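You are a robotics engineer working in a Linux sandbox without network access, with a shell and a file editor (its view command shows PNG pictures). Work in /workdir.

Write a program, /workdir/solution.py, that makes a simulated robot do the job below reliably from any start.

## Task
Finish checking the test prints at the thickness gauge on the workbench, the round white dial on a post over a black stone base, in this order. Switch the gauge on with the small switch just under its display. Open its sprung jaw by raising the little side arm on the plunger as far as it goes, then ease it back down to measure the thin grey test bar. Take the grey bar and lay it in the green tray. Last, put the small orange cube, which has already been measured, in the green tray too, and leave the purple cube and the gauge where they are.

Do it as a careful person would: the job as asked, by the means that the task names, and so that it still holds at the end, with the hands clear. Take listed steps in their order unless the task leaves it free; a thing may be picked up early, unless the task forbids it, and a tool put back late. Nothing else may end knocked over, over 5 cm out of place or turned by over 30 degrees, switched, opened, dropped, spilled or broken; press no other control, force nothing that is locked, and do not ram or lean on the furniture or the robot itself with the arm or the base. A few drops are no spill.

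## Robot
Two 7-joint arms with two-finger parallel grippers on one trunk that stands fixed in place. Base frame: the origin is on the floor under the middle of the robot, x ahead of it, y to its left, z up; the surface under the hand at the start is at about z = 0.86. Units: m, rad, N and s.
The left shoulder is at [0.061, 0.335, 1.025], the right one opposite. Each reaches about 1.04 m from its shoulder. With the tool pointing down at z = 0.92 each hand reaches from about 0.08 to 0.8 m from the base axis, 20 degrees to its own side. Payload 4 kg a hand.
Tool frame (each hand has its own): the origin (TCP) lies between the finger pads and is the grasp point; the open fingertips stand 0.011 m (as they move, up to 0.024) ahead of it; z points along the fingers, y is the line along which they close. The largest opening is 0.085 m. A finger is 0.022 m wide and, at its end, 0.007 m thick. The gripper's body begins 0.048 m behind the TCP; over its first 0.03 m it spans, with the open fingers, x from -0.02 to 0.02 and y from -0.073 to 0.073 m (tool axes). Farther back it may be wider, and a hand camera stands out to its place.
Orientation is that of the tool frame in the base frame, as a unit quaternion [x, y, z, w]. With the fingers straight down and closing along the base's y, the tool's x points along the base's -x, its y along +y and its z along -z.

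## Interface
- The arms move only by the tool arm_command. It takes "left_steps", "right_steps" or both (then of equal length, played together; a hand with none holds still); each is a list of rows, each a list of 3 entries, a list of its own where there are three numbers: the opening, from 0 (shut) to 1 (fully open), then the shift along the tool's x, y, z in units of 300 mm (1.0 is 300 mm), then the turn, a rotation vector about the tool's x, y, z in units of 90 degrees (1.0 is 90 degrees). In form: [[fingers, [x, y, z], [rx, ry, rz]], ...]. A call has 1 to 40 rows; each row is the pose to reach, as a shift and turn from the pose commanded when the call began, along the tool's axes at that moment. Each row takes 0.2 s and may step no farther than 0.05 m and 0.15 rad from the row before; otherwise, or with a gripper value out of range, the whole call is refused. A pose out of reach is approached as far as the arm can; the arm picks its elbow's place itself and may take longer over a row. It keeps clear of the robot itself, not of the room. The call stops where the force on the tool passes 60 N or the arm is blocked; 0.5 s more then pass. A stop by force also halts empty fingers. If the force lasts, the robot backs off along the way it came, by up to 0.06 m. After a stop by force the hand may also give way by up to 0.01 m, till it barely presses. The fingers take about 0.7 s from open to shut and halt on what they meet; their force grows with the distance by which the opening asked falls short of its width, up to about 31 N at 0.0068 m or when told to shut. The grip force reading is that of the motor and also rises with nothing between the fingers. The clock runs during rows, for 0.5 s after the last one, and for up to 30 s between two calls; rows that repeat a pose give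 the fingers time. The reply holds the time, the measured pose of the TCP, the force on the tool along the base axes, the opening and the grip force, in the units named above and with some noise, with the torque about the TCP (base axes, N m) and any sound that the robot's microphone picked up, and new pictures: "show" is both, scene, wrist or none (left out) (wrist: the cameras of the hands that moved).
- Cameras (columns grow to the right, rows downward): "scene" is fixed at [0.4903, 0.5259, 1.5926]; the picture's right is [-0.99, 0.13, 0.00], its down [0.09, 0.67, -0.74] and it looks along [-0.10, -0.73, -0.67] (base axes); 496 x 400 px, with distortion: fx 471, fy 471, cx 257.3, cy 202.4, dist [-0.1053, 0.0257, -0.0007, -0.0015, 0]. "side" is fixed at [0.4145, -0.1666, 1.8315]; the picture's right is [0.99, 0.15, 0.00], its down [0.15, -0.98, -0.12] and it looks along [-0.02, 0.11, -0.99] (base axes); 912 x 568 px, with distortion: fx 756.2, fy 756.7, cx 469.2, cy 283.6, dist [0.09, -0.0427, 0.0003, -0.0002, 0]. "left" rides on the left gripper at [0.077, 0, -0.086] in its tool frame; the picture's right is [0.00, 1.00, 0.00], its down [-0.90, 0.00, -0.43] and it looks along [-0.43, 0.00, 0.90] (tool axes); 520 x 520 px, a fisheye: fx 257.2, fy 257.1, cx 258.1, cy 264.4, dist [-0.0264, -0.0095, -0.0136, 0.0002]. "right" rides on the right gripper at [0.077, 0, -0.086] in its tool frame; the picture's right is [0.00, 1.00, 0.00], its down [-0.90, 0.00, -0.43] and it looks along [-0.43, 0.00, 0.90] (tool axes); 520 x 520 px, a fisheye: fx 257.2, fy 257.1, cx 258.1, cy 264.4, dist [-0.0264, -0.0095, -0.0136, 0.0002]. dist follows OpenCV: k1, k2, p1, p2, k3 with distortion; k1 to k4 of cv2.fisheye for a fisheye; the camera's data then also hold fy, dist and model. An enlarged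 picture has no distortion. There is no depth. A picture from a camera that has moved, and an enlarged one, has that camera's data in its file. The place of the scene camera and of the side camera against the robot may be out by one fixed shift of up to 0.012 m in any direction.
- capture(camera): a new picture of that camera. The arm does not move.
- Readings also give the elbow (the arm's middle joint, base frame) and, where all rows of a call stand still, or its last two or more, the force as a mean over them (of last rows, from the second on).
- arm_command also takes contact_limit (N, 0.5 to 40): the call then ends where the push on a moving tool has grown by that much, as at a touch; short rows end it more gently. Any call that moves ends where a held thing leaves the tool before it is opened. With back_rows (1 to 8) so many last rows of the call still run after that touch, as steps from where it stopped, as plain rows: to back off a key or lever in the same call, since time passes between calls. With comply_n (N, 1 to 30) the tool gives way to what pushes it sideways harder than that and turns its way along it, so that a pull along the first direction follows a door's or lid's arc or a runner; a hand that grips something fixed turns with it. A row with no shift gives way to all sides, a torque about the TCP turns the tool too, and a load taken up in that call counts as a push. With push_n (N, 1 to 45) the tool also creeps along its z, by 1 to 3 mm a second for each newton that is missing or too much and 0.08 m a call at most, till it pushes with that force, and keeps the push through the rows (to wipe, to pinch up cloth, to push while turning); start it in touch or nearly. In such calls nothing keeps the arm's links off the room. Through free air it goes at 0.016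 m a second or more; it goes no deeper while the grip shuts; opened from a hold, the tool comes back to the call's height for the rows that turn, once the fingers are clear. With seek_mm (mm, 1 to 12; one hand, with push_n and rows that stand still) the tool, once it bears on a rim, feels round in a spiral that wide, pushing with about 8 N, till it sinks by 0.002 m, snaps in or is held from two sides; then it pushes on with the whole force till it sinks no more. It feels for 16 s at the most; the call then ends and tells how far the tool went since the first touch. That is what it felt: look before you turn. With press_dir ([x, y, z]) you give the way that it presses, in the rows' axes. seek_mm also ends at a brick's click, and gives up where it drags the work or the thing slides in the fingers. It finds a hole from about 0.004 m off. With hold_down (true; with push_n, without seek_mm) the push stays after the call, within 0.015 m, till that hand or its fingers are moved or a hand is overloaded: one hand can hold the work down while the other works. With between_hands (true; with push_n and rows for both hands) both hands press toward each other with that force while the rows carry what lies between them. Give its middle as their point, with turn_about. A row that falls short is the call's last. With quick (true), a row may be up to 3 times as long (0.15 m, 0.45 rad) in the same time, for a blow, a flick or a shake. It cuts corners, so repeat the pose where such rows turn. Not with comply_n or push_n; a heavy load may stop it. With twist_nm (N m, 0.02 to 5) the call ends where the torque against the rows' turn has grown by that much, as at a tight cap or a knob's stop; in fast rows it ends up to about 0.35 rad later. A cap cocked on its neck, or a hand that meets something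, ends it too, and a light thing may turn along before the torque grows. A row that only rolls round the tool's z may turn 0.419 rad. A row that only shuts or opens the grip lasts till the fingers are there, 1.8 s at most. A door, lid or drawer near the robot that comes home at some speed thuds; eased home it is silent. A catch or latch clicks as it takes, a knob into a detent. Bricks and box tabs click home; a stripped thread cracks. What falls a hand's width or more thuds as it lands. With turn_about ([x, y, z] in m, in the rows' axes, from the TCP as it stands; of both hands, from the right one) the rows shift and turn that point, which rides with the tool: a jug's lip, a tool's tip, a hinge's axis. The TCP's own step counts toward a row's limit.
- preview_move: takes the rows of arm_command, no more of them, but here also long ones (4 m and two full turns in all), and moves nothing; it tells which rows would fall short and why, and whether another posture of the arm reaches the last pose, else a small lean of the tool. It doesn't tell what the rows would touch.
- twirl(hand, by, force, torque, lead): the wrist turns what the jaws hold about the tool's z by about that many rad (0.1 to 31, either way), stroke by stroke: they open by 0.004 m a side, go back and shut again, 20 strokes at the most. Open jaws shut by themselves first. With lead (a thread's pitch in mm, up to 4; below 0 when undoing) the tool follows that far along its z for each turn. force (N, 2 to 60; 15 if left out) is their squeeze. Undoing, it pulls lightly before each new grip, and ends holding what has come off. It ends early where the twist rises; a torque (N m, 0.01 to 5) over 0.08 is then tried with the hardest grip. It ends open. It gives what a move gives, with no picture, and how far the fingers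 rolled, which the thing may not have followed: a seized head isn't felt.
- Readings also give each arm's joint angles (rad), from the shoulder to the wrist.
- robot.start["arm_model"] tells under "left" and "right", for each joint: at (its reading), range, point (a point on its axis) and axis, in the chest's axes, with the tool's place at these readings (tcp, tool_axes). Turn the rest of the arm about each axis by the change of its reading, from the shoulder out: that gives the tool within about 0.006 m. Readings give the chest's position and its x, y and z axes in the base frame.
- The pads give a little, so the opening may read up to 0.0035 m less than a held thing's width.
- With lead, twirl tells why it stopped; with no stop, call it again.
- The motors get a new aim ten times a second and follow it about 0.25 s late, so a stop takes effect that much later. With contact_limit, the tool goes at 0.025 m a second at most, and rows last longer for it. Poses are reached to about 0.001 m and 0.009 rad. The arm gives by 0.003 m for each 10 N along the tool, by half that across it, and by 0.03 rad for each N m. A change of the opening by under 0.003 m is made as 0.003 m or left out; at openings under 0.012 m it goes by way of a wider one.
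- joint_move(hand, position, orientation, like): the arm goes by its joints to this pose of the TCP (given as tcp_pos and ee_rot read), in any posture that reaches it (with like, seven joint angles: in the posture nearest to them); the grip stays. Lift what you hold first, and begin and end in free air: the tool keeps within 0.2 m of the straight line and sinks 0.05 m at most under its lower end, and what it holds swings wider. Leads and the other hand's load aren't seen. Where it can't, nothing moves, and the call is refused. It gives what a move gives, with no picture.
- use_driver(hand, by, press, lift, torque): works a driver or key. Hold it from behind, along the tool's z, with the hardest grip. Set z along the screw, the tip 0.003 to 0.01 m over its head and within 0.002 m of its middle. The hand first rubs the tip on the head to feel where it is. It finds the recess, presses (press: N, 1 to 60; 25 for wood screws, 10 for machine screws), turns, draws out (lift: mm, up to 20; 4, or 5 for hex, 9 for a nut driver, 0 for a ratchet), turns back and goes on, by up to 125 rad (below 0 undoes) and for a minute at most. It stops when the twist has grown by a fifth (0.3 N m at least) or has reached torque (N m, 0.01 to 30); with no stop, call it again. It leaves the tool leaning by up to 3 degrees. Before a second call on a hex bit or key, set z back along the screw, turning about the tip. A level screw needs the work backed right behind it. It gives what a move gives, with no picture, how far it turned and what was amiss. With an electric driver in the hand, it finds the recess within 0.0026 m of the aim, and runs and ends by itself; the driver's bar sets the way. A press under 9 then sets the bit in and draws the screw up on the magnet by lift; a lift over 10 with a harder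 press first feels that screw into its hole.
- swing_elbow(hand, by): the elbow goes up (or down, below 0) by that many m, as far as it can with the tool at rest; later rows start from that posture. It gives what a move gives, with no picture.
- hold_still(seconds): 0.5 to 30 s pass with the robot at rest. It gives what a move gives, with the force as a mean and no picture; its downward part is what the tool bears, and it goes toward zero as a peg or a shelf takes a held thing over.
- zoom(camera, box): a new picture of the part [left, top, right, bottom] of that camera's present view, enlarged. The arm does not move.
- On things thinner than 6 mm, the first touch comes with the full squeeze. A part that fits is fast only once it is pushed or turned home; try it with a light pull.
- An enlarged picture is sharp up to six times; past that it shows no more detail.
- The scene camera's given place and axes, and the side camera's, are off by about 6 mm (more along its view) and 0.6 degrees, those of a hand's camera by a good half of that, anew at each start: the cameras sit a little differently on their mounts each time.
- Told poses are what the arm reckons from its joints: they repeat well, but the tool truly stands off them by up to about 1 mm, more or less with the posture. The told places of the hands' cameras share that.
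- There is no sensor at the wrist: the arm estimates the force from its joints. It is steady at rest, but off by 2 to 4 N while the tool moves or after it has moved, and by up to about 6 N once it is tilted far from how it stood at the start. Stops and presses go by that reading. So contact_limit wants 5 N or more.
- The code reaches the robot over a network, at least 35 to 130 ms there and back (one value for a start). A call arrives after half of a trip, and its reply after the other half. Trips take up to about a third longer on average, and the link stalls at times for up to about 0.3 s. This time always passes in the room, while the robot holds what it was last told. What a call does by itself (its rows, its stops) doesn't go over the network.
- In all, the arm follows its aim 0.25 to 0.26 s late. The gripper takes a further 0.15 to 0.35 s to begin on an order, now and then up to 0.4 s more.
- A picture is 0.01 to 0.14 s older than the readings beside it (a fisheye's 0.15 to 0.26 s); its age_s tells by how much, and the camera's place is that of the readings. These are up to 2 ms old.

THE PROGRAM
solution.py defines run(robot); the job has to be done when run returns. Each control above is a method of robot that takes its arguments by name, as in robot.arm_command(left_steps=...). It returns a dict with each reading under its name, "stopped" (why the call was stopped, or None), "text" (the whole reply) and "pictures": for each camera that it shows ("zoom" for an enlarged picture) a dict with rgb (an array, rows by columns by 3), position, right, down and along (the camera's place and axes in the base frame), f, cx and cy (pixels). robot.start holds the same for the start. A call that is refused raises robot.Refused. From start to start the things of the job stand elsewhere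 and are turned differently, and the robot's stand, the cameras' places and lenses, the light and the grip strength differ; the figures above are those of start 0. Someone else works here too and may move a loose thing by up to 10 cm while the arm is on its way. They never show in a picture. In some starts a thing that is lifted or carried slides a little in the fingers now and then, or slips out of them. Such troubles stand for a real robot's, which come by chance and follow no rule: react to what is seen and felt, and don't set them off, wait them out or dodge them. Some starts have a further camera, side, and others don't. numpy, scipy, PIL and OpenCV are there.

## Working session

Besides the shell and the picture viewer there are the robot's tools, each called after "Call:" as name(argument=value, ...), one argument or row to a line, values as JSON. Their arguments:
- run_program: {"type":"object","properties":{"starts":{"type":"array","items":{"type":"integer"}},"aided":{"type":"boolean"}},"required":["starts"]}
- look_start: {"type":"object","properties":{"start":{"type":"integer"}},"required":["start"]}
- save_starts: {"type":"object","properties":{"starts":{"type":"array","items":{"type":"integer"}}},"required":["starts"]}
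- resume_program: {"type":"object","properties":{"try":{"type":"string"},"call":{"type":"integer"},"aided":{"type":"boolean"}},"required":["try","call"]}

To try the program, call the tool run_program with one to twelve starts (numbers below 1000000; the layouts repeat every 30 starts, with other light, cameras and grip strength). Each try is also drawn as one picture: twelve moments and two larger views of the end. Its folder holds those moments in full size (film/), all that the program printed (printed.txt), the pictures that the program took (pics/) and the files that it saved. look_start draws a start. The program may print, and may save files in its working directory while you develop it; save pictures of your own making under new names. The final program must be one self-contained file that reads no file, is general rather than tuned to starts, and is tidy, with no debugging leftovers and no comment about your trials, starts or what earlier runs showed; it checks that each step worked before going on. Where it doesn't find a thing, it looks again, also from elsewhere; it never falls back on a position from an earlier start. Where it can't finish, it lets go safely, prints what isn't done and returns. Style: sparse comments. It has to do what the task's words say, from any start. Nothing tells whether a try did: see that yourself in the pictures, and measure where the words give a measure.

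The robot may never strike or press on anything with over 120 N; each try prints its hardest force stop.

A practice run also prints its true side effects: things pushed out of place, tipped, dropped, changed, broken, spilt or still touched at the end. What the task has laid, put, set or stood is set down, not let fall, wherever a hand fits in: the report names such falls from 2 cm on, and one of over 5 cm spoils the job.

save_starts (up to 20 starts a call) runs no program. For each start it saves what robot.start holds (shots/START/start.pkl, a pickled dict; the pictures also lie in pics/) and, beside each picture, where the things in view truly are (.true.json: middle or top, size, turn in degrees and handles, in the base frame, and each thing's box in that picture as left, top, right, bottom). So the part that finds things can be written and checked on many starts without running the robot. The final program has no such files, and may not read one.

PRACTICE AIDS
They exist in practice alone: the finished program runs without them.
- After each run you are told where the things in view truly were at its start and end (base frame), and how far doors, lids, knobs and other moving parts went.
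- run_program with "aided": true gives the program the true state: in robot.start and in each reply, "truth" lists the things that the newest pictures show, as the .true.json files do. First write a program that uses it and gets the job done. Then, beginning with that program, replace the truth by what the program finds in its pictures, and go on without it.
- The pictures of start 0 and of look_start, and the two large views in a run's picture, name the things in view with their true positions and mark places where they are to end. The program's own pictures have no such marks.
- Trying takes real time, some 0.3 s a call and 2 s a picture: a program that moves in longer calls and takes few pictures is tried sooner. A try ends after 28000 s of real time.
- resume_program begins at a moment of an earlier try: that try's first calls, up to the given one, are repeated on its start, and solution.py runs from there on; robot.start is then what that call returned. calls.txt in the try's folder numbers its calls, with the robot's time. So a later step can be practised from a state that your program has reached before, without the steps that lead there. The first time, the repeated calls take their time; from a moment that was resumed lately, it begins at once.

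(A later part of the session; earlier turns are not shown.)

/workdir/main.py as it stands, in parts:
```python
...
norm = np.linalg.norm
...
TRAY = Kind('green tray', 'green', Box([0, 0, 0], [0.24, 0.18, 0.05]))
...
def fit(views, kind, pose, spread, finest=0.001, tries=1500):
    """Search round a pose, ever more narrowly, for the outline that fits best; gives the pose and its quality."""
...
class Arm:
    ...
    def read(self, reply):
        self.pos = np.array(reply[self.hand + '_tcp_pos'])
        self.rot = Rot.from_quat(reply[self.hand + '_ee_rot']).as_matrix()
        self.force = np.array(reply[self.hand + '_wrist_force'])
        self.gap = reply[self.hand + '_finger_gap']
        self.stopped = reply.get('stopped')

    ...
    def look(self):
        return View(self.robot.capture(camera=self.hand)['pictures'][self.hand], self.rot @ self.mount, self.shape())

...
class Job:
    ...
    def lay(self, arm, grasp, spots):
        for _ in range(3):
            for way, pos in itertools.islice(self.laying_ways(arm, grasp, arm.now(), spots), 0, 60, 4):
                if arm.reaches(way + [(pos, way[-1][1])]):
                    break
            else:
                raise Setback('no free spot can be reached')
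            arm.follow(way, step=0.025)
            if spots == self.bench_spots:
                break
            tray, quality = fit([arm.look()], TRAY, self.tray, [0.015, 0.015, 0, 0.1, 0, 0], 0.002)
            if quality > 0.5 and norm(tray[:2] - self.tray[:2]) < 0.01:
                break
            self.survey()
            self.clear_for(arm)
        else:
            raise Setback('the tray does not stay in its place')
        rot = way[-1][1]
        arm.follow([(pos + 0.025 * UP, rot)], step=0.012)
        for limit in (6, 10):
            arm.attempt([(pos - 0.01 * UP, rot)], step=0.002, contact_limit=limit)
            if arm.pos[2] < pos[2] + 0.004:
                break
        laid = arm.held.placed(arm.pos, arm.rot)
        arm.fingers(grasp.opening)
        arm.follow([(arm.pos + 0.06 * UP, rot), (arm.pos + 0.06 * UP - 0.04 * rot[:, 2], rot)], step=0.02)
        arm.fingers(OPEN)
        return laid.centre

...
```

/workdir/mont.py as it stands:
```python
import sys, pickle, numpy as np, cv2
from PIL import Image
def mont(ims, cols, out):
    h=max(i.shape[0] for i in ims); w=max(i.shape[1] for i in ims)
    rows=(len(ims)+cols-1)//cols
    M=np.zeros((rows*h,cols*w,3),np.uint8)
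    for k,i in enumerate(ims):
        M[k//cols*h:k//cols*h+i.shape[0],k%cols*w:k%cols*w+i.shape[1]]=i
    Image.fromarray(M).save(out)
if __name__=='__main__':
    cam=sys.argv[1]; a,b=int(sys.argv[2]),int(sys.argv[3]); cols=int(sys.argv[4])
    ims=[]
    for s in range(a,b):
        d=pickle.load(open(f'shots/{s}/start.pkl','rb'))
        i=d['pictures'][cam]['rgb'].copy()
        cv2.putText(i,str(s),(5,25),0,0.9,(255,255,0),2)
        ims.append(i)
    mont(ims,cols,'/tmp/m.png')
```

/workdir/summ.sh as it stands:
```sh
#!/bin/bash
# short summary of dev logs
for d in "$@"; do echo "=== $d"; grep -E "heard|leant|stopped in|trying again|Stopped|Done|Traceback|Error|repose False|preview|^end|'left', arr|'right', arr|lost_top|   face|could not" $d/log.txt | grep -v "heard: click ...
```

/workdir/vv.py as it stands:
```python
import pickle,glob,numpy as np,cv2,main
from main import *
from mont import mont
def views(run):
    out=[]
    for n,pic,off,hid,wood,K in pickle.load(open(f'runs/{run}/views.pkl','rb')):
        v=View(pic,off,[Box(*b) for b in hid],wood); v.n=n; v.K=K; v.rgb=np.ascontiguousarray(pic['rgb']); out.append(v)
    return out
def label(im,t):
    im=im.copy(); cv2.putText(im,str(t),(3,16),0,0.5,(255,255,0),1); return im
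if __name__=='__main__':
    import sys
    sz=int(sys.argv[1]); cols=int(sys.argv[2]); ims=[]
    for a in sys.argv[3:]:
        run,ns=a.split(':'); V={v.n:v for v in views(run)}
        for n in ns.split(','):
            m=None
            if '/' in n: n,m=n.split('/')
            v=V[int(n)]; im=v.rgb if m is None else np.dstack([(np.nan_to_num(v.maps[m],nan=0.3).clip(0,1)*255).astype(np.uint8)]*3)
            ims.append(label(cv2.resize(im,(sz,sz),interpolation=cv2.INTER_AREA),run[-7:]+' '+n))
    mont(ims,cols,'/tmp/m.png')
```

Call:
run_program(
  starts=[10,11,12,13,14,16,18,19],
  aided=true,
)

```text
start 10: the program ran to its end; ended at 244 s after 155 calls; force stops 0; side effects: none; picture: runs/014_start10/film.png
truly, at the start (base frame, m): thickness gauge power switch middle [0.688, -0.07, 1.026], turned to -24.0 degrees (shut -24.0, open 24.0); thickness gauge lifter middle [0.715, -0.091, 0.96], slid to 0.0115 (shut 0.0, open 0.05); printed test bar middle [0.691, -0.075, 0.901], turned 180.0 degrees; done tray top [0.342, 0.024, 0.863], turned 159.0 degrees; test cube middle [0.586, -0.067, 0.872], turned 23.0 degrees; spool roller middle [0.516, -0.2, 0.869], turned -94.0 degrees; spool roller middle [0.519, -0.275, 0.869], turned -96.0 degrees; spool roller middle [0.53, -0.35, 0.869], turned -85.0 degrees; test cube middle [0.54, -0.035, 0.872], turned -90.0 degrees; arbor press ram middle [0.72, -0.3, 1.123], slid to -0.0 (shut 0.0, open 0.07); done tray middle [0.342, 0.024, 0.885], turned 159.0 degrees; drone battery middle [0.538, 0.165, 0.873], turned -90.0 degrees; drone battery middle [0.536, 0.23, 0.873], turned -88.0 degrees; thickness gauge middle [0.74, -0.07, 0.98], turned -90.0 degrees; drone battery middle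 [0.524, 0.295, 0.873], turned -82.0 degrees; drone battery charger power switch middle [0.653, 0.102, 0.883], turned to -24.0 degrees (shut -24.0, open 24.0)
truly, at the end (base frame, m): thickness gauge power switch middle [0.688, -0.07, 1.036], turned to 24.0 degrees (shut -24.0, open 24.0); thickness gauge lifter middle [0.715, -0.091, 0.949], slid to -0.0 (shut 0.0, open 0.05); printed test bar middle [0.313, 0.035, 0.869], turned 173.0 degrees; done tray top [0.342, 0.024, 0.863], turned 159.0 degrees; test cube middle [0.376, -0.006, 0.875], turned 53.0 degrees; done tray middle [0.342, 0.024, 0.885], turned 159.0 degrees; spool roller middle [0.516, -0.2, 0.869], turned -94.0 degrees; drone battery middle [0.538, 0.165, 0.873], turned -90.0 degrees; arbor press ram middle [0.72, -0.3, 1.123], slid to -0.0 (shut 0.0, open 0.07); drone battery middle [0.536, 0.23, 0.873], turned -88.0 degrees; spool roller middle [0.519, -0.275, 0.869], turned -96.0 degrees; drone battery middle [0.524, 0.295, 0.873], turned -82.0 degrees; test cube middle [0.54, -0.035, 0.872], turned -90.0 degrees; spool roller middle [0.53, -0.35, 0.869], turned -85.0 degrees
truly, parts that move: thickness gauge power switch turns from -24 (shut) to 24 (open) degrees: -24 at the start, -24 to 24 on the way, 24 at the end; thickness gauge lifter slides from 0 (shut) to 50 (open) mm: 11.5 at the start, -0 to 50 on the way, -0 at the end; arbor press ram slides from 0 (shut) to 70 (open) mm: -0 at the start, -0 to -0 on the way, -0 at the end; drone battery charger power switch turns from -24 (shut) to 24 (open) degrees: -24 at the start, -24 to -24 on the way, -24 at the end; arbor press lever turns from 0 (shut) to 95 (open) degrees: -0 at the start, -0 to -0 on the way, -0 at the end; blue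 parts cabinet bottom row fourth drawer slides from 0 (shut) to 100 (open) mm: -0 at the start, -0 to -0 on the way, -0 at the end

start 11: the program ran to its end; ended at 291 s after 181 calls; force stops 0; side effects: none; picture: runs/014_start11/film.png
truly, at the start (base frame, m): thickness gauge power switch middle [0.688, -0.07, 1.026], turned to -24.0 degrees (shut -24.0, open 24.0); thickness gauge lifter middle [0.715, -0.091, 0.96], slid to 0.0115 (shut 0.0, open 0.05); printed test bar middle [0.691, -0.075, 0.901], turned 180.0 degrees; done tray top [0.276, 0.264, 0.863], turned 81.0 degrees; test cube middle [0.54, -0.068, 0.872], turned -9.0 degrees; done tray middle [0.276, 0.264, 0.885], turned 81.0 degrees; drone battery middle [0.538, 0.191, 0.873], turned -90.0 degrees; drone battery middle [0.536, 0.256, 0.873], turned -88.0 degrees; spool roller middle [0.516, -0.2, 0.869], turned -94.0 degrees; drone battery middle [0.524, 0.321, 0.873], turned -82.0 degrees; test cube middle [0.54, -0.009, 0.872], turned -90.0 degrees; spool roller middle [0.519, -0.275, 0.869], turned -96.0 degrees; arbor press ram middle [0.72, -0.3, 1.123], slid to -0.0 (shut 0.0, open 0.07); drone battery charger power switch middle [0.653, 0.102, 0.883], turned to -24.0 degrees (shut -24.0, open 24.0); spool roller middle [0.53, -0.35, 0.869], turned -85.0 degrees
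truly, at the end (base frame, m): thickness gauge power switch middle [0.688, -0.07, 1.036], turned to 24.0 degrees (shut -24.0, open 24.0); thickness gauge lifter middle [0.715, -0.091, 0.949], slid to -0.0 (shut 0.0, open 0.05); printed test bar middle [0.284, 0.232, 0.869], turned -174.0 degrees; done tray top [0.275, 0.264, 0.863], turned 81.0 degrees; test cube middle [0.312, 0.304, 0.875], turned -69.0 degrees; done tray middle [0.275, 0.264, 0.885], turned 81.0 degrees; spool roller middle [0.516, -0.2, 0.869], turned -94.0 degrees; drone battery middle [0.538, 0.191, 0.873], turned -90.0 degrees; arbor press ram middle [0.72, -0.3, 1.123], slid to -0.0 (shut 0.0, open 0.07); drone battery middle [0.536, 0.256, 0.873], turned -88.0 degrees; spool roller middle [0.519, -0.275, 0.869], turned -96.0 degrees; drone battery middle [0.524, 0.321, 0.873], turned -82.0 degrees; spool roller middle [0.53, -0.35, 0.869], turned -85.0 degrees; test cube middle [0.54, -0.009, 0.872], turned -90.0 degrees
truly, parts that move: thickness gauge power switch turns from -24 (shut) to 24 (open) degrees: -24 at the start, -24 to 24 on the way, 24 at the end; thickness gauge lifter slides from 0 (shut) to 50 (open) mm: 11.5 at the start, -0 to 50 on the way, -0 at the end; arbor press ram slides from 0 (shut) to 70 (open) mm: -0 at the start, -0 to -0 on the way, -0 at the end; drone battery charger power switch turns from -24 (shut) to 24 (open) degrees: -24 at the start, -24 to -24 on the way, -24 at the end; wire drawer slides from 0 (shut) to 340 (open) mm: 0 at the start, 0 to 0 on the way, 0 at the end; arbor press lever turns from 0 (shut) to 95 (open) degrees: -0 at the start, -0 to -0 on the way, -0 at the end; blue parts cabinet bottom row fourth drawer slides from 0 (shut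) to 100 (open) mm: -0 at the start, -0 to -0 on the way, -0 at the end; board test jig pin plate slides from 0 (shut) to 70 (open) mm: -0 at the start, -0 to -0 on the way, -0 at the end

start 12: the program ran to its end; ended at 221 s after 128 calls; force stops 0; side effects: none; picture: runs/014_start12/film.png
truly, at the start (base frame, m): thickness gauge power switch middle [0.688, -0.07, 1.026], turned to -24.0 degrees (shut -24.0, open 24.0); thickness gauge lifter middle [0.715, -0.091, 0.96], slid to 0.0115 (shut 0.0, open 0.05); printed test bar middle [0.691, -0.075, 0.901], turned 180.0 degrees; done tray top [0.287, -0.012, 0.863], turned 171.0 degrees; test cube middle [0.455, -0.168, 0.872], turned 12.0 degrees; done tray middle [0.287, -0.012, 0.885], turned 171.0 degrees; drone battery middle [0.536, 0.119, 0.873], turned -88.0 degrees; drone battery middle [0.538, 0.054, 0.873], turned -90.0 degrees; spool roller middle [0.516, -0.2, 0.869], turned -94.0 degrees; arbor press ram middle [0.72, -0.3, 1.123], slid to -0.0 (shut 0.0, open 0.07); drone battery middle [0.524, 0.184, 0.873], turned -82.0 degrees; spool roller middle [0.52, -0.275, 0.869], turned -96.0 degrees; test cube middle [0.54, -0.146, 0.872], turned -90.0 degrees; spool roller middle [0.53, -0.35, 0.869], turned -85.0 degrees; drone battery charger power switch middle [0.653, 0.102, 0.883], turned to -24.0 degrees (shut -24.0, open 24.0); arbor press lever middle [0.769, -0.374, 1.259], turned to -0.0 degrees (shut 0.0, open 95.0)
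truly, at the end (base frame, m): thickness gauge power switch middle [0.688, -0.07, 1.036], turned to 24.0 degrees (shut -24.0, open 24.0); thickness gauge lifter middle [0.715, -0.091, 0.949], slid to -0.0 (shut 0.0, open 0.05); printed test bar middle [0.312, -0.017, 0.869], turned -99.0 degrees; done tray top [0.287, -0.012, 0.863], turned 172.0 degrees; test cube middle [0.251, -0.006, 0.875], turned -23.0 degrees; drone battery middle [0.524, 0.184, 0.873], turned -82.0 degrees; spool roller middle [0.516, -0.2, 0.869], turned -94.0 degrees; arbor press ram middle [0.72, -0.3, 1.123], slid to -0.0 (shut 0.0, open 0.07); done tray middle [0.287, -0.012, 0.885], turned 172.0 degrees; test cube middle [0.54, -0.146, 0.872], turned -90.0 degrees; drone battery middle [0.536, 0.119, 0.873], turned -88.0 degrees; spool roller middle [0.52, -0.275, 0.869], turned -96.0 degrees; drone battery middle [0.538, 0.054, 0.873], turned -90.0 degrees; spool roller middle [0.53, -0.35, 0.869], turned -85.0 degrees
truly, parts that move: thickness gauge power switch turns from -24 (shut) to 24 (open) degrees: -24 at the start, -24 to 24 on the way, 24 at the end; thickness gauge lifter slides from 0 (shut) to 50 (open) mm: 11.5 at the start, -0 to 50 on the way, -0 at the end; arbor press ram slides from 0 (shut) to 70 (open) mm: -0 at the start, -0 to -0 on the way, -0 at the end; drone battery charger power switch turns from -24 (shut) to 24 (open) degrees: -24 at the start, -24 to -24 on the way, -24 at the end; arbor press lever turns from 0 (shut) to 95 (open) degrees: -0 at the start, -0 to -0 on the way, -0 at the end; wire drawer slides from 0 (shut) to 340 (open) mm: 0 at the start, 0 to 0 on the way, 0 at the end; servos drawer slides from 0 (shut) to 340 (open) mm: 0 at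 the start, 0 to 0 on the way, 0 at the end

start 13: the program ran to its end; ended at 197 s after 126 calls; force stops 0; side effects: none; picture: runs/014_start13/film.png
truly, at the start (base frame, m): thickness gauge power switch middle [0.738, -0.07, 1.026], turned to -24.0 degrees (shut -24.0, open 24.0); thickness gauge lifter middle [0.765, -0.091, 0.96], slid to 0.0115 (shut 0.0, open 0.05); printed test bar middle [0.741, -0.075, 0.901], turned 180.0 degrees; done tray top [0.354, 0.021, 0.863], turned -112.0 degrees; test cube middle [0.57, 0.083, 0.872], turned -10.0 degrees; done tray middle [0.354, 0.021, 0.885], turned -112.0 degrees; drone battery middle [0.588, 0.17, 0.873], turned -90.0 degrees; drone battery middle [0.586, 0.235, 0.873], turned -88.0 degrees; drone battery middle [0.574, 0.3, 0.873], turned -82.0 degrees; spool roller middle [0.566, -0.2, 0.869], turned -94.0 degrees; test cube middle [0.59, -0.03, 0.872], turned -90.0 degrees; spool roller middle [0.569, -0.275, 0.869], turned -96.0 degrees
truly, at the end (base frame, m): thickness gauge power switch middle [0.738, -0.07, 1.036], turned to 24.0 degrees (shut -24.0, open 24.0); thickness gauge lifter middle [0.765, -0.091, 0.949], slid to -0.0 (shut 0.0, open 0.05); printed test bar middle [0.339, -0.008, 0.869], turned 159.0 degrees; done tray top [0.354, 0.021, 0.863], turned -112.0 degrees; test cube middle [0.363, 0.048, 0.875], turned -67.0 degrees; done tray middle [0.354, 0.021, 0.885], turned -112.0 degrees; spool roller middle [0.566, -0.2, 0.869], turned -94.0 degrees; drone battery middle [0.588, 0.17, 0.873], turned -90.0 degrees; drone battery middle [0.586, 0.235, 0.873], turned -88.0 degrees; spool roller middle [0.569, -0.275, 0.869], turned -96.0 degrees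; drone battery middle [0.574, 0.3, 0.873], turned -82.0 degrees; arbor press ram middle [0.77, -0.3, 1.123], slid to -0.0 (shut 0.0, open 0.07); test cube middle [0.59, -0.03, 0.872], turned -90.0 degrees; spool roller middle [0.58, -0.35, 0.869], turned -85.0 degrees
truly, parts that move: thickness gauge power switch turns from -24 (shut) to 24 (open) degrees: -24 at the start, -24 to 24 on the way, 24 at the end; thickness gauge lifter slides from 0 (shut) to 50 (open) mm: 11.5 at the start, -0 to 50 on the way, -0 at the end; arbor press ram slides from 0 (shut) to 70 (open) mm: -0 at the start, -0 to -0 on the way, -0 at the end; drone battery charger power switch turns from -24 (shut) to 24 (open) degrees: -24 at the start, -24 to -24 on the way, -24 at the end; wire drawer slides from 0 (shut) to 340 (open) mm: 0 at the start, 0 to 0 on the way, 0 at the end; arbor press lever turns from 0 (shut) to 95 (open) degrees: -0 at the start, -0 to -0 on the way, -0 at the end; servos drawer slides from 0 (shut) to 340 (open) mm: 0 at the start, 0 to 0 on the way, 0 at the end; hot ends drawer slides from 0 (shut) to 340 (open) mm: 0 at the start, 0 to 0 on the way, 0 at the end

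start 14: the program ran to its end; ended at 195 s after 126 calls; force stops 0; side effects: none; picture: runs/014_start14/film.png
truly, at the start (base frame, m): thickness gauge power switch middle [0.688, -0.12, 1.026], turned to -24.0 degrees (shut -24.0, open 24.0); thickness gauge lifter middle [0.715, -0.141, 0.96], slid to 0.0115 (shut 0.0, open 0.05); printed test bar middle [0.691, -0.125, 0.901], turned 180.0 degrees; done tray top [0.299, -0.018, 0.863], turned 111.0 degrees; test cube middle [0.579, -0.201, 0.872], turned 66.0 degrees; spool roller middle [0.516, -0.25, 0.869], turned -94.0 degrees; done tray middle [0.299, -0.018, 0.885], turned 111.0 degrees; spool roller middle [0.519, -0.325, 0.869], turned -96.0 degrees; test cube middle [0.588, -0.12, 0.872], turned -90.0 degrees; spool roller middle [0.53, -0.4, 0.869], turned -85.0 degrees; drone battery middle [0.586, 0.08, 0.873], turned -90.0 degrees; arbor press ram middle [0.72, -0.35, 1.123], slid to -0.0 (shut 0.0, open 0.07); drone battery middle [0.584, 0.145, 0.873], turned -88.0 degrees; drone battery middle [0.572, 0.21, 0.873], turned -82.0 degrees; drone battery charger power switch middle [0.653, 0.052, 0.883], turned to -24.0 degrees (shut -24.0, open 24.0); thickness gauge middle [0.74, -0.12, 0.98], turned -90.0 degrees
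truly, at the end (base frame, m): thickness gauge power switch middle [0.688, -0.12, 1.036], turned to 24.0 degrees (shut -24.0, open 24.0); thickness gauge lifter middle [0.715, -0.141, 0.949], slid to -0.0 (shut 0.0, open 0.05); printed test bar middle [0.309, -0.046, 0.869], turned 111.0 degrees; done tray top [0.299, -0.018, 0.863], turned 111.0 degrees; test cube middle [0.254, 0.014, 0.875], turned 96.0 degrees; done tray middle [0.299, -0.018, 0.885], turned 111.0 degrees; spool roller middle [0.516, -0.25, 0.869], turned -94.0 degrees; drone battery middle [0.572, 0.21, 0.873], turned -82.0 degrees; arbor press ram middle [0.72, -0.35, 1.123], slid to -0.0 (shut 0.0, open 0.07); spool roller middle [0.519, -0.325, 0.869], turned -96.0 degrees; drone battery middle [0.584, 0.145, 0.873], turned -88.0 degrees; test cube middle [0.588, -0.12, 0.872], turned -90.0 degrees; drone battery middle [0.586, 0.08, 0.873], turned -90.0 degrees; board test jig lever middle [0.769, 0.335, 1.199], turned to -0.0 degrees (shut 0.0, open 95.0); finished sensor board middle [0.547, 0.35, 0.864], turned -85.0 degrees; spool roller middle [0.53, -0.4, 0.869], turned -85.0 degrees
truly, parts that move: thickness gauge power switch turns from -24 (shut) to 24 (open) degrees: -24 at the start, -24 to 24 on the way, 24 at the end; thickness gauge lifter slides from 0 (shut) to 50 (open) mm: 11.5 at the start, -0 to 50 on the way, -0 at the end; arbor press ram slides from 0 (shut) to 70 (open) mm: -0 at the start, -0 to -0 on the way, -0 at the end; drone battery charger power switch turns from -24 (shut) to 24 (open) degrees: -24 at the start, -24 to -24 on the way, -24 at the end; board test jig lever turns from 0 (shut) to 95 (open) degrees: -0 at the start, -0 to -0 on the way, -0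 at the end; board test jig pin plate slides from 0 (shut) to 70 (open) mm: -0 at the start, -0 to -0 on the way, -0 at the end; arbor press lever turns from 0 (shut) to 95 (open) degrees: -0 at the start, -0 to -0 on the way, -0 at the end; wire drawer slides from 0 (shut) to 340 (open) mm: 0 at the start, 0 to 0 on the way, 0 at the end

start 16: the program ran to its end; ended at 434 s after 275 calls; force stops 0; side effects: none; picture: runs/014_start16/film.png
truly, at the start (base frame, m): thickness gauge power switch middle [0.688, -0.02, 1.026], turned to -24.0 degrees (shut -24.0, open 24.0); thickness gauge lifter middle [0.715, -0.041, 0.96], slid to 0.0115 (shut 0.0, open 0.05); printed test bar middle [0.691, -0.025, 0.901], turned 180.0 degrees; done tray top [0.274, 0.08, 0.863], turned -93.0 degrees; test cube middle [0.578, 0.08, 0.872], turned 167.0 degrees; done tray middle [0.274, 0.08, 0.885], turned -93.0 degrees; test cube middle [0.465, -0.02, 0.872], turned -90.0 degrees; drone battery middle [0.463, 0.18, 0.873], turned -90.0 degrees; spool roller middle [0.516, -0.15, 0.869], turned -94.0 degrees; drone battery middle [0.462, 0.245, 0.873], turned -88.0 degrees; spool roller middle [0.52, -0.225, 0.869], turned -96.0 degrees; drone battery middle [0.449, 0.31, 0.873], turned -82.0 degrees; spool roller middle [0.53, -0.3, 0.869], turned -85.0 degrees; arbor press ram middle [0.72, -0.25, 1.123], slid to -0.0 (shut 0.0, open 0.07); wire drawer middle [0.368, -0.13, 0.739], slid to 0.0 (shut 0.0, open 0.34); drone battery charger power switch middle [0.653, 0.152, 0.883], turned to -24.0 degrees (shut -24.0, open 24.0)
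truly, at the end (base frame, m): thickness gauge power switch middle [0.688, -0.02, 1.036], turned to 24.0 degrees (shut -24.0, open 24.0); thickness gauge lifter middle [0.715, -0.041, 0.949], slid to -0.0 (shut 0.0, open 0.05); printed test bar middle [0.273, 0.106, 0.869], turned -93.0 degrees; done tray top [0.274, 0.08, 0.863], turned -93.0 degrees; test cube middle [0.238, 0.037, 0.875], turned -153.0 degrees; drone battery middle [0.463, 0.18, 0.873], turned -90.0 degrees; drone battery middle [0.462, 0.245, 0.873], turned -88.0 degrees; done tray middle [0.274, 0.08, 0.885], turned -93.0 degrees; arbor press ram middle [0.72, -0.25, 1.123], slid to -0.0 (shut 0.0, open 0.07); drone battery middle [0.449, 0.31, 0.873], turned -82.0 degrees; spool roller middle [0.516, -0.15, 0.869], turned -94.0 degrees; spool roller middle [0.52, -0.225, 0.869], turned -96.0 degrees; test cube middle [0.465, -0.02, 0.872], turned -90.0 degrees; spool roller middle [0.53, -0.3, 0.869], turned -85.0 degrees; arbor press lever middle [0.769, -0.324, 1.259], turned to -0.0 degrees (shut 0.0, open 95.0); drone battery charger power switch middle [0.653, 0.152, 0.883], turned to -24.0 degrees (shut -24.0, open 24.0)
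truly, parts that move: thickness gauge power switch turns from -24 (shut) to 24 (open) degrees: -24 at the start, -24 to 24 on the way, 24 at the end; thickness gauge lifter slides from 0 (shut) to 50 (open) mm: 11.5 at the start, -0 to 50 on the way, -0 at the end; arbor press ram slides from 0 (shut) to 70 (open) mm: -0 at the start, -0 to -0 on the way, -0 at the end; wire drawer slides from 0 (shut) to 340 (open) mm: 0 at the start, 0 to 0 on the way, 0 at the end; drone battery charger power switch turns from -24 (shut) to 24 (open) degrees: -24 at the start, -24 to -24 on the way, -24 at the end; arbor press lever turns from 0 (shut) to 95 (open) degrees: -0 at the start, -0 to -0 on the way, -0 at the end; servos drawer slides from 0 (shut) to 340 (open) mm: 0 at the start, 0 to 0 on the way, 0 at the end; hot ends drawer slides from 0 (shut) to 340 (open) mm: 0 at the start, 0 to 0 on the way, 0 at the end

start 18: the program ran to its end; ended at 217 s after 127 calls; force stops 0; side effects: none; picture: runs/014_start18/film.png
truly, at the start (base frame, m): thickness gauge power switch middle [0.688, -0.02, 1.026], turned to -24.0 degrees (shut -24.0, open 24.0); thickness gauge lifter middle [0.715, -0.041, 0.96], slid to 0.0115 (shut 0.0, open 0.05); printed test bar middle [0.691, -0.025, 0.901], turned 180.0 degrees; done tray top [0.291, 0.338, 0.863], turned 94.0 degrees; test cube middle [0.576, -0.042, 0.872], turned 94.0 degrees; spool roller middle [0.516, -0.15, 0.869], turned -94.0 degrees; spool roller middle [0.519, -0.225, 0.869], turned -96.0 degrees; arbor press ram middle [0.72, -0.25, 1.123], slid to -0.0 (shut 0.0, open 0.07); test cube middle [0.467, -0.02, 0.872], turned -90.0 degrees; spool roller middle [0.53, -0.3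, 0.869], turned -85.0 degrees; drone battery middle [0.464, 0.18, 0.873], turned -90.0 degrees; drone battery middle [0.463, 0.245, 0.873], turned -88.0 degrees; done tray middle [0.291, 0.338, 0.885], turned 94.0 degrees; drone battery middle [0.451, 0.31, 0.873], turned -82.0 degrees; arbor press lever middle [0.769, -0.325, 1.259], turned to -0.0 degrees (shut 0.0, open 95.0); thickness gauge middle [0.74, -0.02, 0.98], turned -90.0 degrees
truly, at the end (base frame, m): thickness gauge power switch middle [0.688, -0.02, 1.036], turned to 24.0 degrees (shut -24.0, open 24.0); thickness gauge lifter middle [0.715, -0.041, 0.949], slid to -0.0 (shut 0.0, open 0.05); printed test bar middle [0.291, 0.363, 0.869], turned -86.0 degrees; done tray top [0.291, 0.338, 0.863], turned 94.0 degrees; test cube middle [0.296, 0.274, 0.875], turned -176.0 degrees; drone battery middle [0.464, 0.18, 0.873], turned -90.0 degrees; drone battery middle [0.463, 0.245, 0.873], turned -88.0 degrees; arbor press ram middle [0.72, -0.25, 1.123], slid to -0.0 (shut 0.0, open 0.07); drone battery middle [0.451, 0.31, 0.873], turned -82.0 degrees; spool roller middle [0.516, -0.15, 0.869], turned -94.0 degrees; done tray middle [0.291, 0.338, 0.885], turned 94.0 degrees; spool roller middle [0.519, -0.225, 0.869], turned -96.0 degrees; test cube middle [0.467, -0.02, 0.872], turned -90.0 degrees; spool roller middle [0.53, -0.3, 0.869], turned -85.0 degrees; arbor press lever middle [0.769, -0.325, 1.259], turned to -0.0 degrees (shut 0.0, open 95.0); drone battery charger power switch middle [0.653, 0.152, 0.883], turned to -24.0 degrees (shut -24.0, open 24.0)
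truly, parts that move: thickness gauge power switch turns from -24 (shut) to 24 (open) degrees: -24 at the start, -24 to 24 on the way, 24 at the end; thickness gauge lifter slides from 0 (shut) to 50 (open) mm: 11.5 at the start, -0 to 50 on the way, -0 at the end; arbor press ram slides from 0 (shut) to 70 (open) mm: -0 at the start, -0 to -0 on the way, -0 at the end; arbor press lever turns from 0 (shut) to 95 (open) degrees: -0 at the start, -0 to -0 on the way, -0 at the end; drone battery charger power switch turns from -24 (shut) to 24 (open) degrees: -24 at the start, -24 to -24 on the way, -24 at the end

start 19: the program ran to its end; ended at 213 s after 129 calls; force stops 0; side effects: none; picture: runs/014_start19/film.png
truly, at the start (base frame, m): thickness gauge power switch middle [0.688, -0.07, 1.026], turned to -24.0 degrees (shut -24.0, open 24.0); thickness gauge lifter middle [0.715, -0.091, 0.96], slid to 0.0115 (shut 0.0, open 0.05); printed test bar middle [0.691, -0.075, 0.901], turned 180.0 degrees; done tray top [0.342, 0.258, 0.863], turned 67.0 degrees; test cube middle [0.5, 0.016, 0.872], turned -8.0 degrees; test cube middle [0.54, -0.111, 0.872], turned -90.0 degrees; spool roller middle [0.516, -0.2, 0.869], turned -94.0 degrees; spool roller middle [0.519, -0.275, 0.869], turned -96.0 degrees; done tray middle [0.342, 0.258, 0.885], turned 67.0 degrees; arbor press ram middle [0.72, -0.3, 1.123], slid to -0.0 (shut 0.0, open 0.07); drone battery middle [0.536, 0.154, 0.873], turned -88.0 degrees; spool roller middle [0.53, -0.35, 0.869], turned -85.0 degrees; drone battery middle [0.524, 0.219, 0.873], turned -82.0 degrees; drone battery middle [0.538, 0.089, 0.873], turned -90.0 degrees; thickness gauge middle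 [0.74, -0.07, 0.98], turned -90.0 degrees; drone battery charger power switch middle [0.653, 0.102, 0.883], turned to -24.0 degrees (shut -24.0, open 24.0)
truly, at the end (base frame, m): thickness gauge power switch middle [0.688, -0.07, 1.036], turned to 24.0 degrees (shut -24.0, open 24.0); thickness gauge lifter middle [0.715, -0.091, 0.949], slid to -0.0 (shut 0.0, open 0.05); printed test bar middle [0.353, 0.282, 0.869], turned -113.0 degrees; done tray top [0.342, 0.258, 0.863], turned 67.0 degrees; test cube middle [0.295, 0.228, 0.875], turned 7.0 degrees; done tray middle [0.342, 0.258, 0.885], turned 67.0 degrees; drone battery middle [0.524, 0.219, 0.873], turned -82.0 degrees; spool roller middle [0.516, -0.2, 0.869], turned -94.0 degrees; drone battery middle [0.536, 0.154, 0.873], turned -88.0 degrees; arbor press ram middle [0.72, -0.3, 1.123], slid to -0.0 (shut 0.0, open 0.07); test cube middle [0.54, -0.111, 0.872], turned -90.0 degrees; spool roller middle [0.519, -0.275, 0.869], turned -96.0 degrees; drone battery middle [0.538, 0.089, 0.873], turned -90.0 degrees; spool roller middle [0.53, -0.35, 0.869], turned -85.0 degrees
truly, parts that move: thickness gauge power switch turns from -24 (shut) to 24 (open) degrees: -24 at the start, -24 to 24 on the way, 24 at the end; thickness gauge lifter slides from 0 (shut) to 50 (open) mm: 11.5 at the start, -0 to 50 on the way, -0 at the end; arbor press ram slides from 0 (shut) to 70 (open) mm: -0 at the start, -0 to -0 on the way, -0 at the end; drone battery charger power switch turns from -24 (shut) to 24 (open) degrees: -24 at the start, -24 to -24 on the way, -24 at the end; arbor press lever turns from 0 (shut) to 95 (open) degrees: -0 at the start, -0 to -0 on the way, -0 at the end; board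 test jig pin plate slides from 0 (shut) to 70 (open) mm: -0 at the start, -0 to -0 on the way, -0 at the end
```

```bash
cd /workdir && ./summ.sh runs/014_*; echo; sed -n '/put_bar/,$p' runs/014_start11/log.txt | grep "moved\|trying\|->" | cut -c1-150
```

```text
=== runs/014_start10
   -> ('left', array([ 0.,  0., 29.,  0.]), array([-0.0389,  0.    ,  0.0214]), np.float64(0.0122)) cpu 0.8
   [82] arm_command stopped in row 5 (left hand): the held thing left the tool; the commanded pose is now the  []
grey bar: it slipped out of the fingers; trying again
   -> ('right', array([-25.,   0.,   0.,   0.]), array([-0.   ,  0.   ,  0.019]), np.float64(0.0191)) cpu 0.9
[130] t=206 lost_top
    face [0. 0. 1.] [0.95, 0.94]
   -> ('right', array([-67.,   0.,   0.,   0.]), array([-0.    ,  0.    ,  0.0124]), np.float64(0.0162)) cpu 0.8
Done: the gauge is on, the bar is measured, and bar and cube lie in the tray.
end 155 241.6
=== runs/014_start11
   [39] arm_command  ['heard: thud']
   -> ('left', array([ 0.,  0., 29.,  0.]), array([-0.0389,  0.    ,  0.0214]), np.float64(0.0127)) cpu 0.9
grey bar: the tray does not stay in its place; trying again
   -> ('left', array([  3., -31.,   0.,   0.]), array([-0.    ,  0.    ,  0.0171]), np.float64(0.0285)) cpu 1.1
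[155] t=247 lost_top
    face [0. 0. 1.] [1.0, 0.99]
   -> ('left', array([81.,  0.,  0.,  0.]), array([-0.    ,  0.    ,  0.0124]), np.float64(0.0162)) cpu 1.4
Done: the gauge is on, the bar is measured, and bar and cube lie in the tray.
end 181 288.7
=== runs/014_start12
   [41] arm_command  ['heard: thud']
   -> ('left', array([ 0.,  0., 29.,  0.]), array([-0.0389,  0.    ,  0.0214]), np.float64(0.0131)) cpu 0.9
[102] t=177 lost_top
    face [0. 0. 1.] [1.0, 0.95]
   -> ('left', array([12.,  0., 21.,  0.]), array([-0.0057,  0.    ,  0.0148]), np.float64(0.0102)) cpu 0.7
Done: the gauge is on, the bar is measured, and bar and cube lie in the tray.
end 128 218.5
=== runs/014_start13
   [39] arm_command  ['heard: thud']
   -> ('right', array([-0.,  0., 29.,  0.]), array([-0.0389,  0.    ,  0.0214]), np.float64(0.0107)) cpu 0.8
[101] t=162 lost_top
    face [0. 0. 1.] [1.0, 0.97]
   -> ('left', array([81.,  0.,  0.,  0.]), array([-0.    ,  0.    ,  0.0124]), np.float64(0.0162)) cpu 0.6
Done: the gauge is on, the bar is measured, and bar and cube lie in the tray.
end 126 195.4
=== runs/014_start14
   [40] arm_command  ['heard: thud']
   -> ('right', array([-0.,  0., 29.,  0.]), array([-0.0479,  0.    ,  0.0214]), np.float64(0.0176)) cpu 0.9
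[101] t=158 lost_top
    face [0. 0. 1.] [1.0, 0.96]
   -> ('right', array([-24.,   0.,   0.,   0.]), array([-0.    ,  0.    ,  0.0124]), np.float64(0.0162)) cpu 0.9
Done: the gauge is on, the bar is measured, and bar and cube lie in the tray.
end 126 192.7
=== runs/014_start16
   [42] arm_command  ['heard: thud']
   -> ('left', array([ 0.,  0., 29.,  0.]), array([-0.0479,  0.    ,  0.0214]), np.float64(0.0172)) cpu 0.8
[103] t=169 lost_top
    face [0. 0. 1.] [1.0, 0.99]
   -> ('left', array([77.,  0.,  0.,  0.]), array([-0.    ,  0.    ,  0.0124]), np.float64(0.0162)) cpu 1.1
   [115] arm_command stopped in row 11 (left hand): the held thing left the tool; the commanded pose is now the []
orange cube: it slipped out of the fingers; trying again
[130] t=206 lost_top
    face [0. 0. 1.] [0.21, 0.24]
    face [-0.98  0.22  0.  ] [0.31, 0.23]
    face [0.22 0.98 0.  ] [0.9, 0.91]
   -> ('right', array([-13.,  -0., -12.,   0.]), array([0.003 , 0.    , 0.0142]), np.float64(0.0129)) cpu 2.9
   [150] arm_command stopped in row 4 (right hand): the held thing left the tool; the commanded pose is now the []
orange cube: it slipped out of the fingers; trying again
[165] t=258 lost_top
    face [0. 0. 1.] [0.14, 0.18]
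    face [-0.85  0.52  0.  ] [0.31]
    face [0.52 0.85 0.  ] [0.45, 0.52]
    face [-0.52 -0.85 -0.  ] [0.27]
    face [ 0.85 -0.52 -0.  ] [0.31]
   -> ('right', array([-31.,  -0., -29.,  60.]), array([0.0082, 0.    , 0.0148]), np.float64(0.0159)) cpu 3.0
[212] t=334 lost_top
    face [0. 0. 1.] [0.2, 0.21]
    face [-0.84  0.54 -0.  ] [0.31, 0.31]
    face [-0.54 -0.84 -0.  ] [0.22, 0.26]
    face [ 0.84 -0.54  0.  ] [0.93]
    face [0.54 0.84 0.  ] [0.55]
   -> ('right', array([-32.,   0., -15.,  60.]), array([0.0039, 0.    , 0.0144]), np.float64(0.0068)) cpu 2.3
[250] t=397 lost_top
    face [0. 0. 1.] [0.97, 0.95]
   -> ('right', array([-18.,  -0.,   0.,   0.]), array([-0.    ,  0.    ,  0.0124]), np.float64(0.0162)) cpu 1.0
Done: the gauge is on, the bar is measured, and bar and cube lie in the tray.
end 275 432.3
=== runs/014_start18
   [39] arm_command  ['heard: thud']
   -> ('left', array([-0.,  0., 29.,  0.]), array([-0.0389,  0.    ,  0.0214]), np.float64(0.011)) cpu 0.9
[101] t=171 lost_top
    face [0. 0. 1.] [1.0, 0.94]
   -> ('left', array([ 4., -0., 12.,  0.]), array([-0.003 ,  0.    ,  0.0142]), np.float64(0.0162)) cpu 1.4
Done: the gauge is on, the bar is measured, and bar and cube lie in the tray.
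end 127 214.7
=== runs/014_start19
   -> ('left', array([-0.,  0., 29.,  0.]), array([-0.0389,  0.    ,  0.0214]), np.float64(0.0146)) cpu 0.9
[104] t=176 lost_top
    face [0. 0. 1.] [1.0, 0.99]
   -> ('left', array([-7., -0.,  0.,  0.]), array([-0.    ,  0.    ,  0.0124]), np.float64(0.0162)) cpu 1.2
Done: the gauge is on, the bar is measured, and bar and cube lie in the tray.
end 129 210.4

   -> ('left', array([ 0.,  0., 29.,  0.]), array([-0.0389,  0.    ,  0.0214]), np.float64(0.0127)) cpu 0.9
   [76] moved thickness gauge lifter [0.715, -0.091, 0.96] None -> [0.715, -0.091, 0.949] None tilt None -0.0
   [76] moved printed test bar [0.691, -0.076, 0.901] -179.0 -> [0.691, -0.041, 0.901] -180.0 tilt 0 
   [77] moved printed test bar [0.691, -0.041, 0.901] -180.0 -> [0.593, -0.042, 0.945] -179.0 tilt 0 
   -> 0.0242 cpu 1.1
   [79] moved printed test bar [0.593, -0.042, 0.946] -179.0 -> [0.285, 0.29, 0.949] -99.0 tilt 0 
   [81] moved printed test bar [0.285, 0.29, 0.949] -99.0 -> [0.282, 0.27, 0.99] -99.0 tilt 0 
   [82] moved printed test bar [0.282, 0.27, 0.99] -99.0 -> [0.389, 0.181, 1.191] -177.0 tilt 13 
   [88] moved printed test bar [0.389, 0.181, 1.191] -177.0 -> [0.28, 0.291, 0.948] -99.0 tilt 2 
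   [90] moved printed test bar [0.28, 0.291, 0.949] -99.0 -> [0.277, 0.271, 0.989] -99.0 tilt 2 
   [91] moved printed test bar [0.277, 0.271, 0.989] -99.0 -> [0.388, 0.183, 1.187] -177.0 tilt 21 
   [97] moved printed test bar [0.388, 0.183, 1.187] -177.0 -> [0.28, 0.291, 0.945] -98.0 tilt 7 
   [99] moved printed test bar [0.28, 0.291, 0.945] -98.0 -> [0.278, 0.271, 0.986] -98.0 tilt 8 
   [100] moved printed test bar [0.278, 0.271, 0.986] -98.0 -> [0.388, 0.181, 1.187] -178.0 tilt 21 
grey bar: the tray does not stay in its place; trying again
   [105] moved printed test bar [0.387, 0.181, 1.187] -178.0 -> [0.387, 0.181, 1.067] -178.0 tilt 21 
   [106] moved printed test bar [0.387, 0.181, 1.067] -178.0 -> [0.386, 0.181, 0.948] -178.0 tilt 22 
   [107] moved printed test bar [0.386, 0.181, 0.948] -178.0 -> [0.388, 0.181, 0.902] -178.0 tilt 24 
   [108] moved printed test bar [0.388, 0.181, 0.902] -178.0 -> [0.397, 0.181, 0.891] -177.0 tilt 31 
   -> ('left', array([  3., -31.,   0.,   0.]), array([-0.    ,  0.    ,  0.0171]), np.float64(0.0285)) cpu 1.1
   [132] moved printed test bar [0.397, 0.18, 0.891] -177.0 -> [0.397, 0.181, 0.974] -177.0 tilt 31 
   -> 0.025 cpu 1.3
   [134] moved printed test bar [0.397, 0.181, 0.974] -177.0 -> [0.284, 0.231, 0.952] -174.0 tilt 3 
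   [136] moved printed test bar [0.284, 0.232, 0.952] -174.0 -> [0.283, 0.232, 0.897] -174.0 tilt 3 
   [137] moved printed test bar [0.283, 0.232, 0.897] -174.0 -> [0.284, 0.232, 0.872] -174.0 tilt 3 
   [138] moved printed test bar [0.284, 0.232, 0.872] -174.0 -> [0.284, 0.232, 0.869] -174.0 tilt 0 
   -> (array([0.2866, 0.232 , 0.8704]), array([-0.0298, -0.0151, -0.0146])) cpu 0.3
   -> [] cpu 0.4
   -> ('left', array([81.,  0.,  0.,  0.]), array([-0.    ,  0.    ,  0.0124]), np.float64(0.0162)) cpu 1.4
   [166] moved orange [0.54, -0.068, 0.873] -9.0 -> [0.54, -0.068, 0.951] -9.0 tilt 0 
   -> 0.025 cpu 1.6
   [168] moved orange [0.54, -0.068, 0.952] -9.0 -> [0.31, 0.303, 0.953] -69.0 tilt 0 
   [170] moved orange [0.31, 0.303, 0.953] -69.0 -> [0.311, 0.304, 0.899] -70.0 tilt 0 
   [171] moved orange [0.311, 0.304, 0.899] -70.0 -> [0.312, 0.304, 0.876] -69.0 tilt 0 
   -> (array([0.3138, 0.3045, 0.8768]), array([ 0.0452, -0.0302, -0.0082])) cpu 0.4
```

```bash
cd /workdir && grep "green tray" runs/014_start11/log.txt | head -12; echo; grep -h "fit green tray" runs/014_start1[02-9]/log.txt; echo; grep -h "search green tray" runs/014_start1*/log.txt | awk '{print $5,$6}' | sort | tr '\n' ' '; python3 vv.py 500 3 014_start11:80,80/green,56
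```

```text
  [57] search green tray [0.75, 0.52, 0.35, 0.32, 0.3] err [ 5.5 -1.6  0. ] [-0.7  0.   0. ]
  [80] fit green tray q 0.88 err [ -4.9 -22.    0. ] [-1.  0.  0.]
  [85] search green tray [0.8, 0.71, 0.38, 0.37, 0.25] err [ 1.4 -0.7  0. ] [-0.2  0.   0. ]
  [89] fit green tray q 0.82 err [ -3.1 -11.6   0. ] [-0.2  0.   0. ]
  [94] search green tray [0.83, 0.83, 0.83, 0.58, 0.36] err [ 1.1 -0.2  0. ] [0.4 0.  0. ]
  [98] fit green tray q 0.87 err [ -1.5 -18.8   0. ] [-1.2  0.   0. ]
  [103] search green tray [0.83, 0.4, 0.36, 0.36, 0.21] err [ 1.1 -0.4  0. ] [0.4 0.  0. ]
  [114] search green tray [0.81, 0.58, 0.39, 0.35, 0.35] err [ 1.4 -0.2  0. ] [-0.1  0.   0. ]
  [135] fit green tray q 1.00 err [ 0.9 -0.7  0. ] [-0.2  0.   0. ]
  [145] search green tray [0.81, 0.4, 0.36, 0.3, 0.23] err [1.6 0.5 0. ] [-0.3  0.   0. ]
  [147] search green tray [0.83, 0.58, 0.37, 0.36, 0.31] err [1.6 0.8 0. ] [-0.3  0.   0. ]
  [169] fit green tray q 0.90 err [0.9 1.2 0. ] [-1.  0.  0.]

  [81] fit green tray q 0.93 err [-0.6  1.3  0. ] [-0.2  0.   0. ]
  [110] fit green tray q 1.00 err [-2.4 -0.1  0. ] [-0.6  0.   0. ]
  [143] fit green tray q 1.00 err [-3.7  1.5  0. ] [-0.7  0.   0. ]
  [82] fit green tray q 0.89 err [-1.7  0.6  0. ] [0.2 0.  0. ]
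  [116] fit green tray q 0.98 err [-0.4 -1.1  0. ] [-1.5  0.   0. ]
  [81] fit green tray q 0.87 err [-1.6 -1.5  0. ] [-0.1  0.   0. ]
  [114] fit green tray q 0.99 err [-0.8 -1.4  0. ] [0.1 0.  0. ]
  [81] fit green tray q 0.92 err [-2.1 -1.8  0. ] [-1.2  0.   0. ]
  [114] fit green tray q 0.86 err [-1.3  4.4  0. ] [-0.2  0.   0. ]
  [83] fit green tray q 0.90 err [-2.8  5.3  0. ] [0.3 0.  0. ]
  [263] fit green tray q 0.81 err [0.8 1.2 0. ] [-0.1  0.   0. ]
  [81] fit green tray q 0.86 err [-0.9 -5.3  0. ] [0.1 0.  0. ]
  [115] fit green tray q 0.93 err [-0.5  1.9  0. ] [-0.1  0.   0. ]
  [84] fit green tray q 0.99 err [1.8 1.7 0. ] [-0.2  0.   0. ]
  [117] fit green tray q 0.98 err [ 1.8 -0.2  0. ] [-0.3  0.   0. ]

[0.75, 0.52, [0.8, 0.4, [0.8, 0.69, [0.8, 0.71, [0.81, 0.4, [0.81, 0.56, [0.81, 0.58, [0.81, 0.64, [0.82, 0.39, [0.82, 0.39, [0.82, 0.41, [0.82, 0.42, [0.82, 0.47, [0.82, 0.59, [0.82, 0.6, [0.82, 0.66, [0.82, 0.82, [0.83, 0.4, [0.83, 0.51, [0.83, 0.52, [0.83, 0.56, [0.83, 0.58, [0.83, 0.59, [0.83, 0.6, [0.83, 0.65, [0.83, 0.83, [0.84, 0.5, [0.84, 0.51, [0.84, 0.58, [0.84, 0.77, [0.85, 0.42, [0.85, 0.42, [0.85, 0.52, [0.85, 0.85, [0.86, 0.86, [0.87, 0.43, [0.87, 0.43, [0.87, 0.45, [0.87, 0.83, [0.88, 0.47, [0.88, 0.48, [0.89, 0.88, [0.9, 0.41, [0.9, 0.42, [0.9, 0.45, [0.9, 0.51, [0.91, 0.41, [0.91, 0.52, [0.91, 0.89, 
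```

```bash
cd /workdir && cat > /tmp/ed.py <<'E'
s=open('main.py').read()
def rep(a,b,n=1):
    global s
    assert s.count(a)==n,(s.count(a),a)
    s=s.replace(a,b)
rep('''            if spots == self.bench_spots:
                break
            tray, quality = fit([arm.look()], TRAY, self.tray, [0.015, 0.015, 0, 0.1, 0, 0], 0.002)
            if quality > 0.5 and norm(tray[:2] - self.tray[:2]) < 0.01:
                break
''','''            if spots == self.bench_spots or fit([arm.look()], TRAY, self.tray, [0.005, 0.005, 0, 0.03, 0, 0])[1] > 0.6:
                break
''')
open('main.py','w').write(s)
E
python3 /tmp/ed.py && cat main.py dev.py > solution.py && sed -i 's/"heard|leant/"heard: [^t]|leant/; s/lost_top|   face|//' summ.sh
```

```text
(no output)
```

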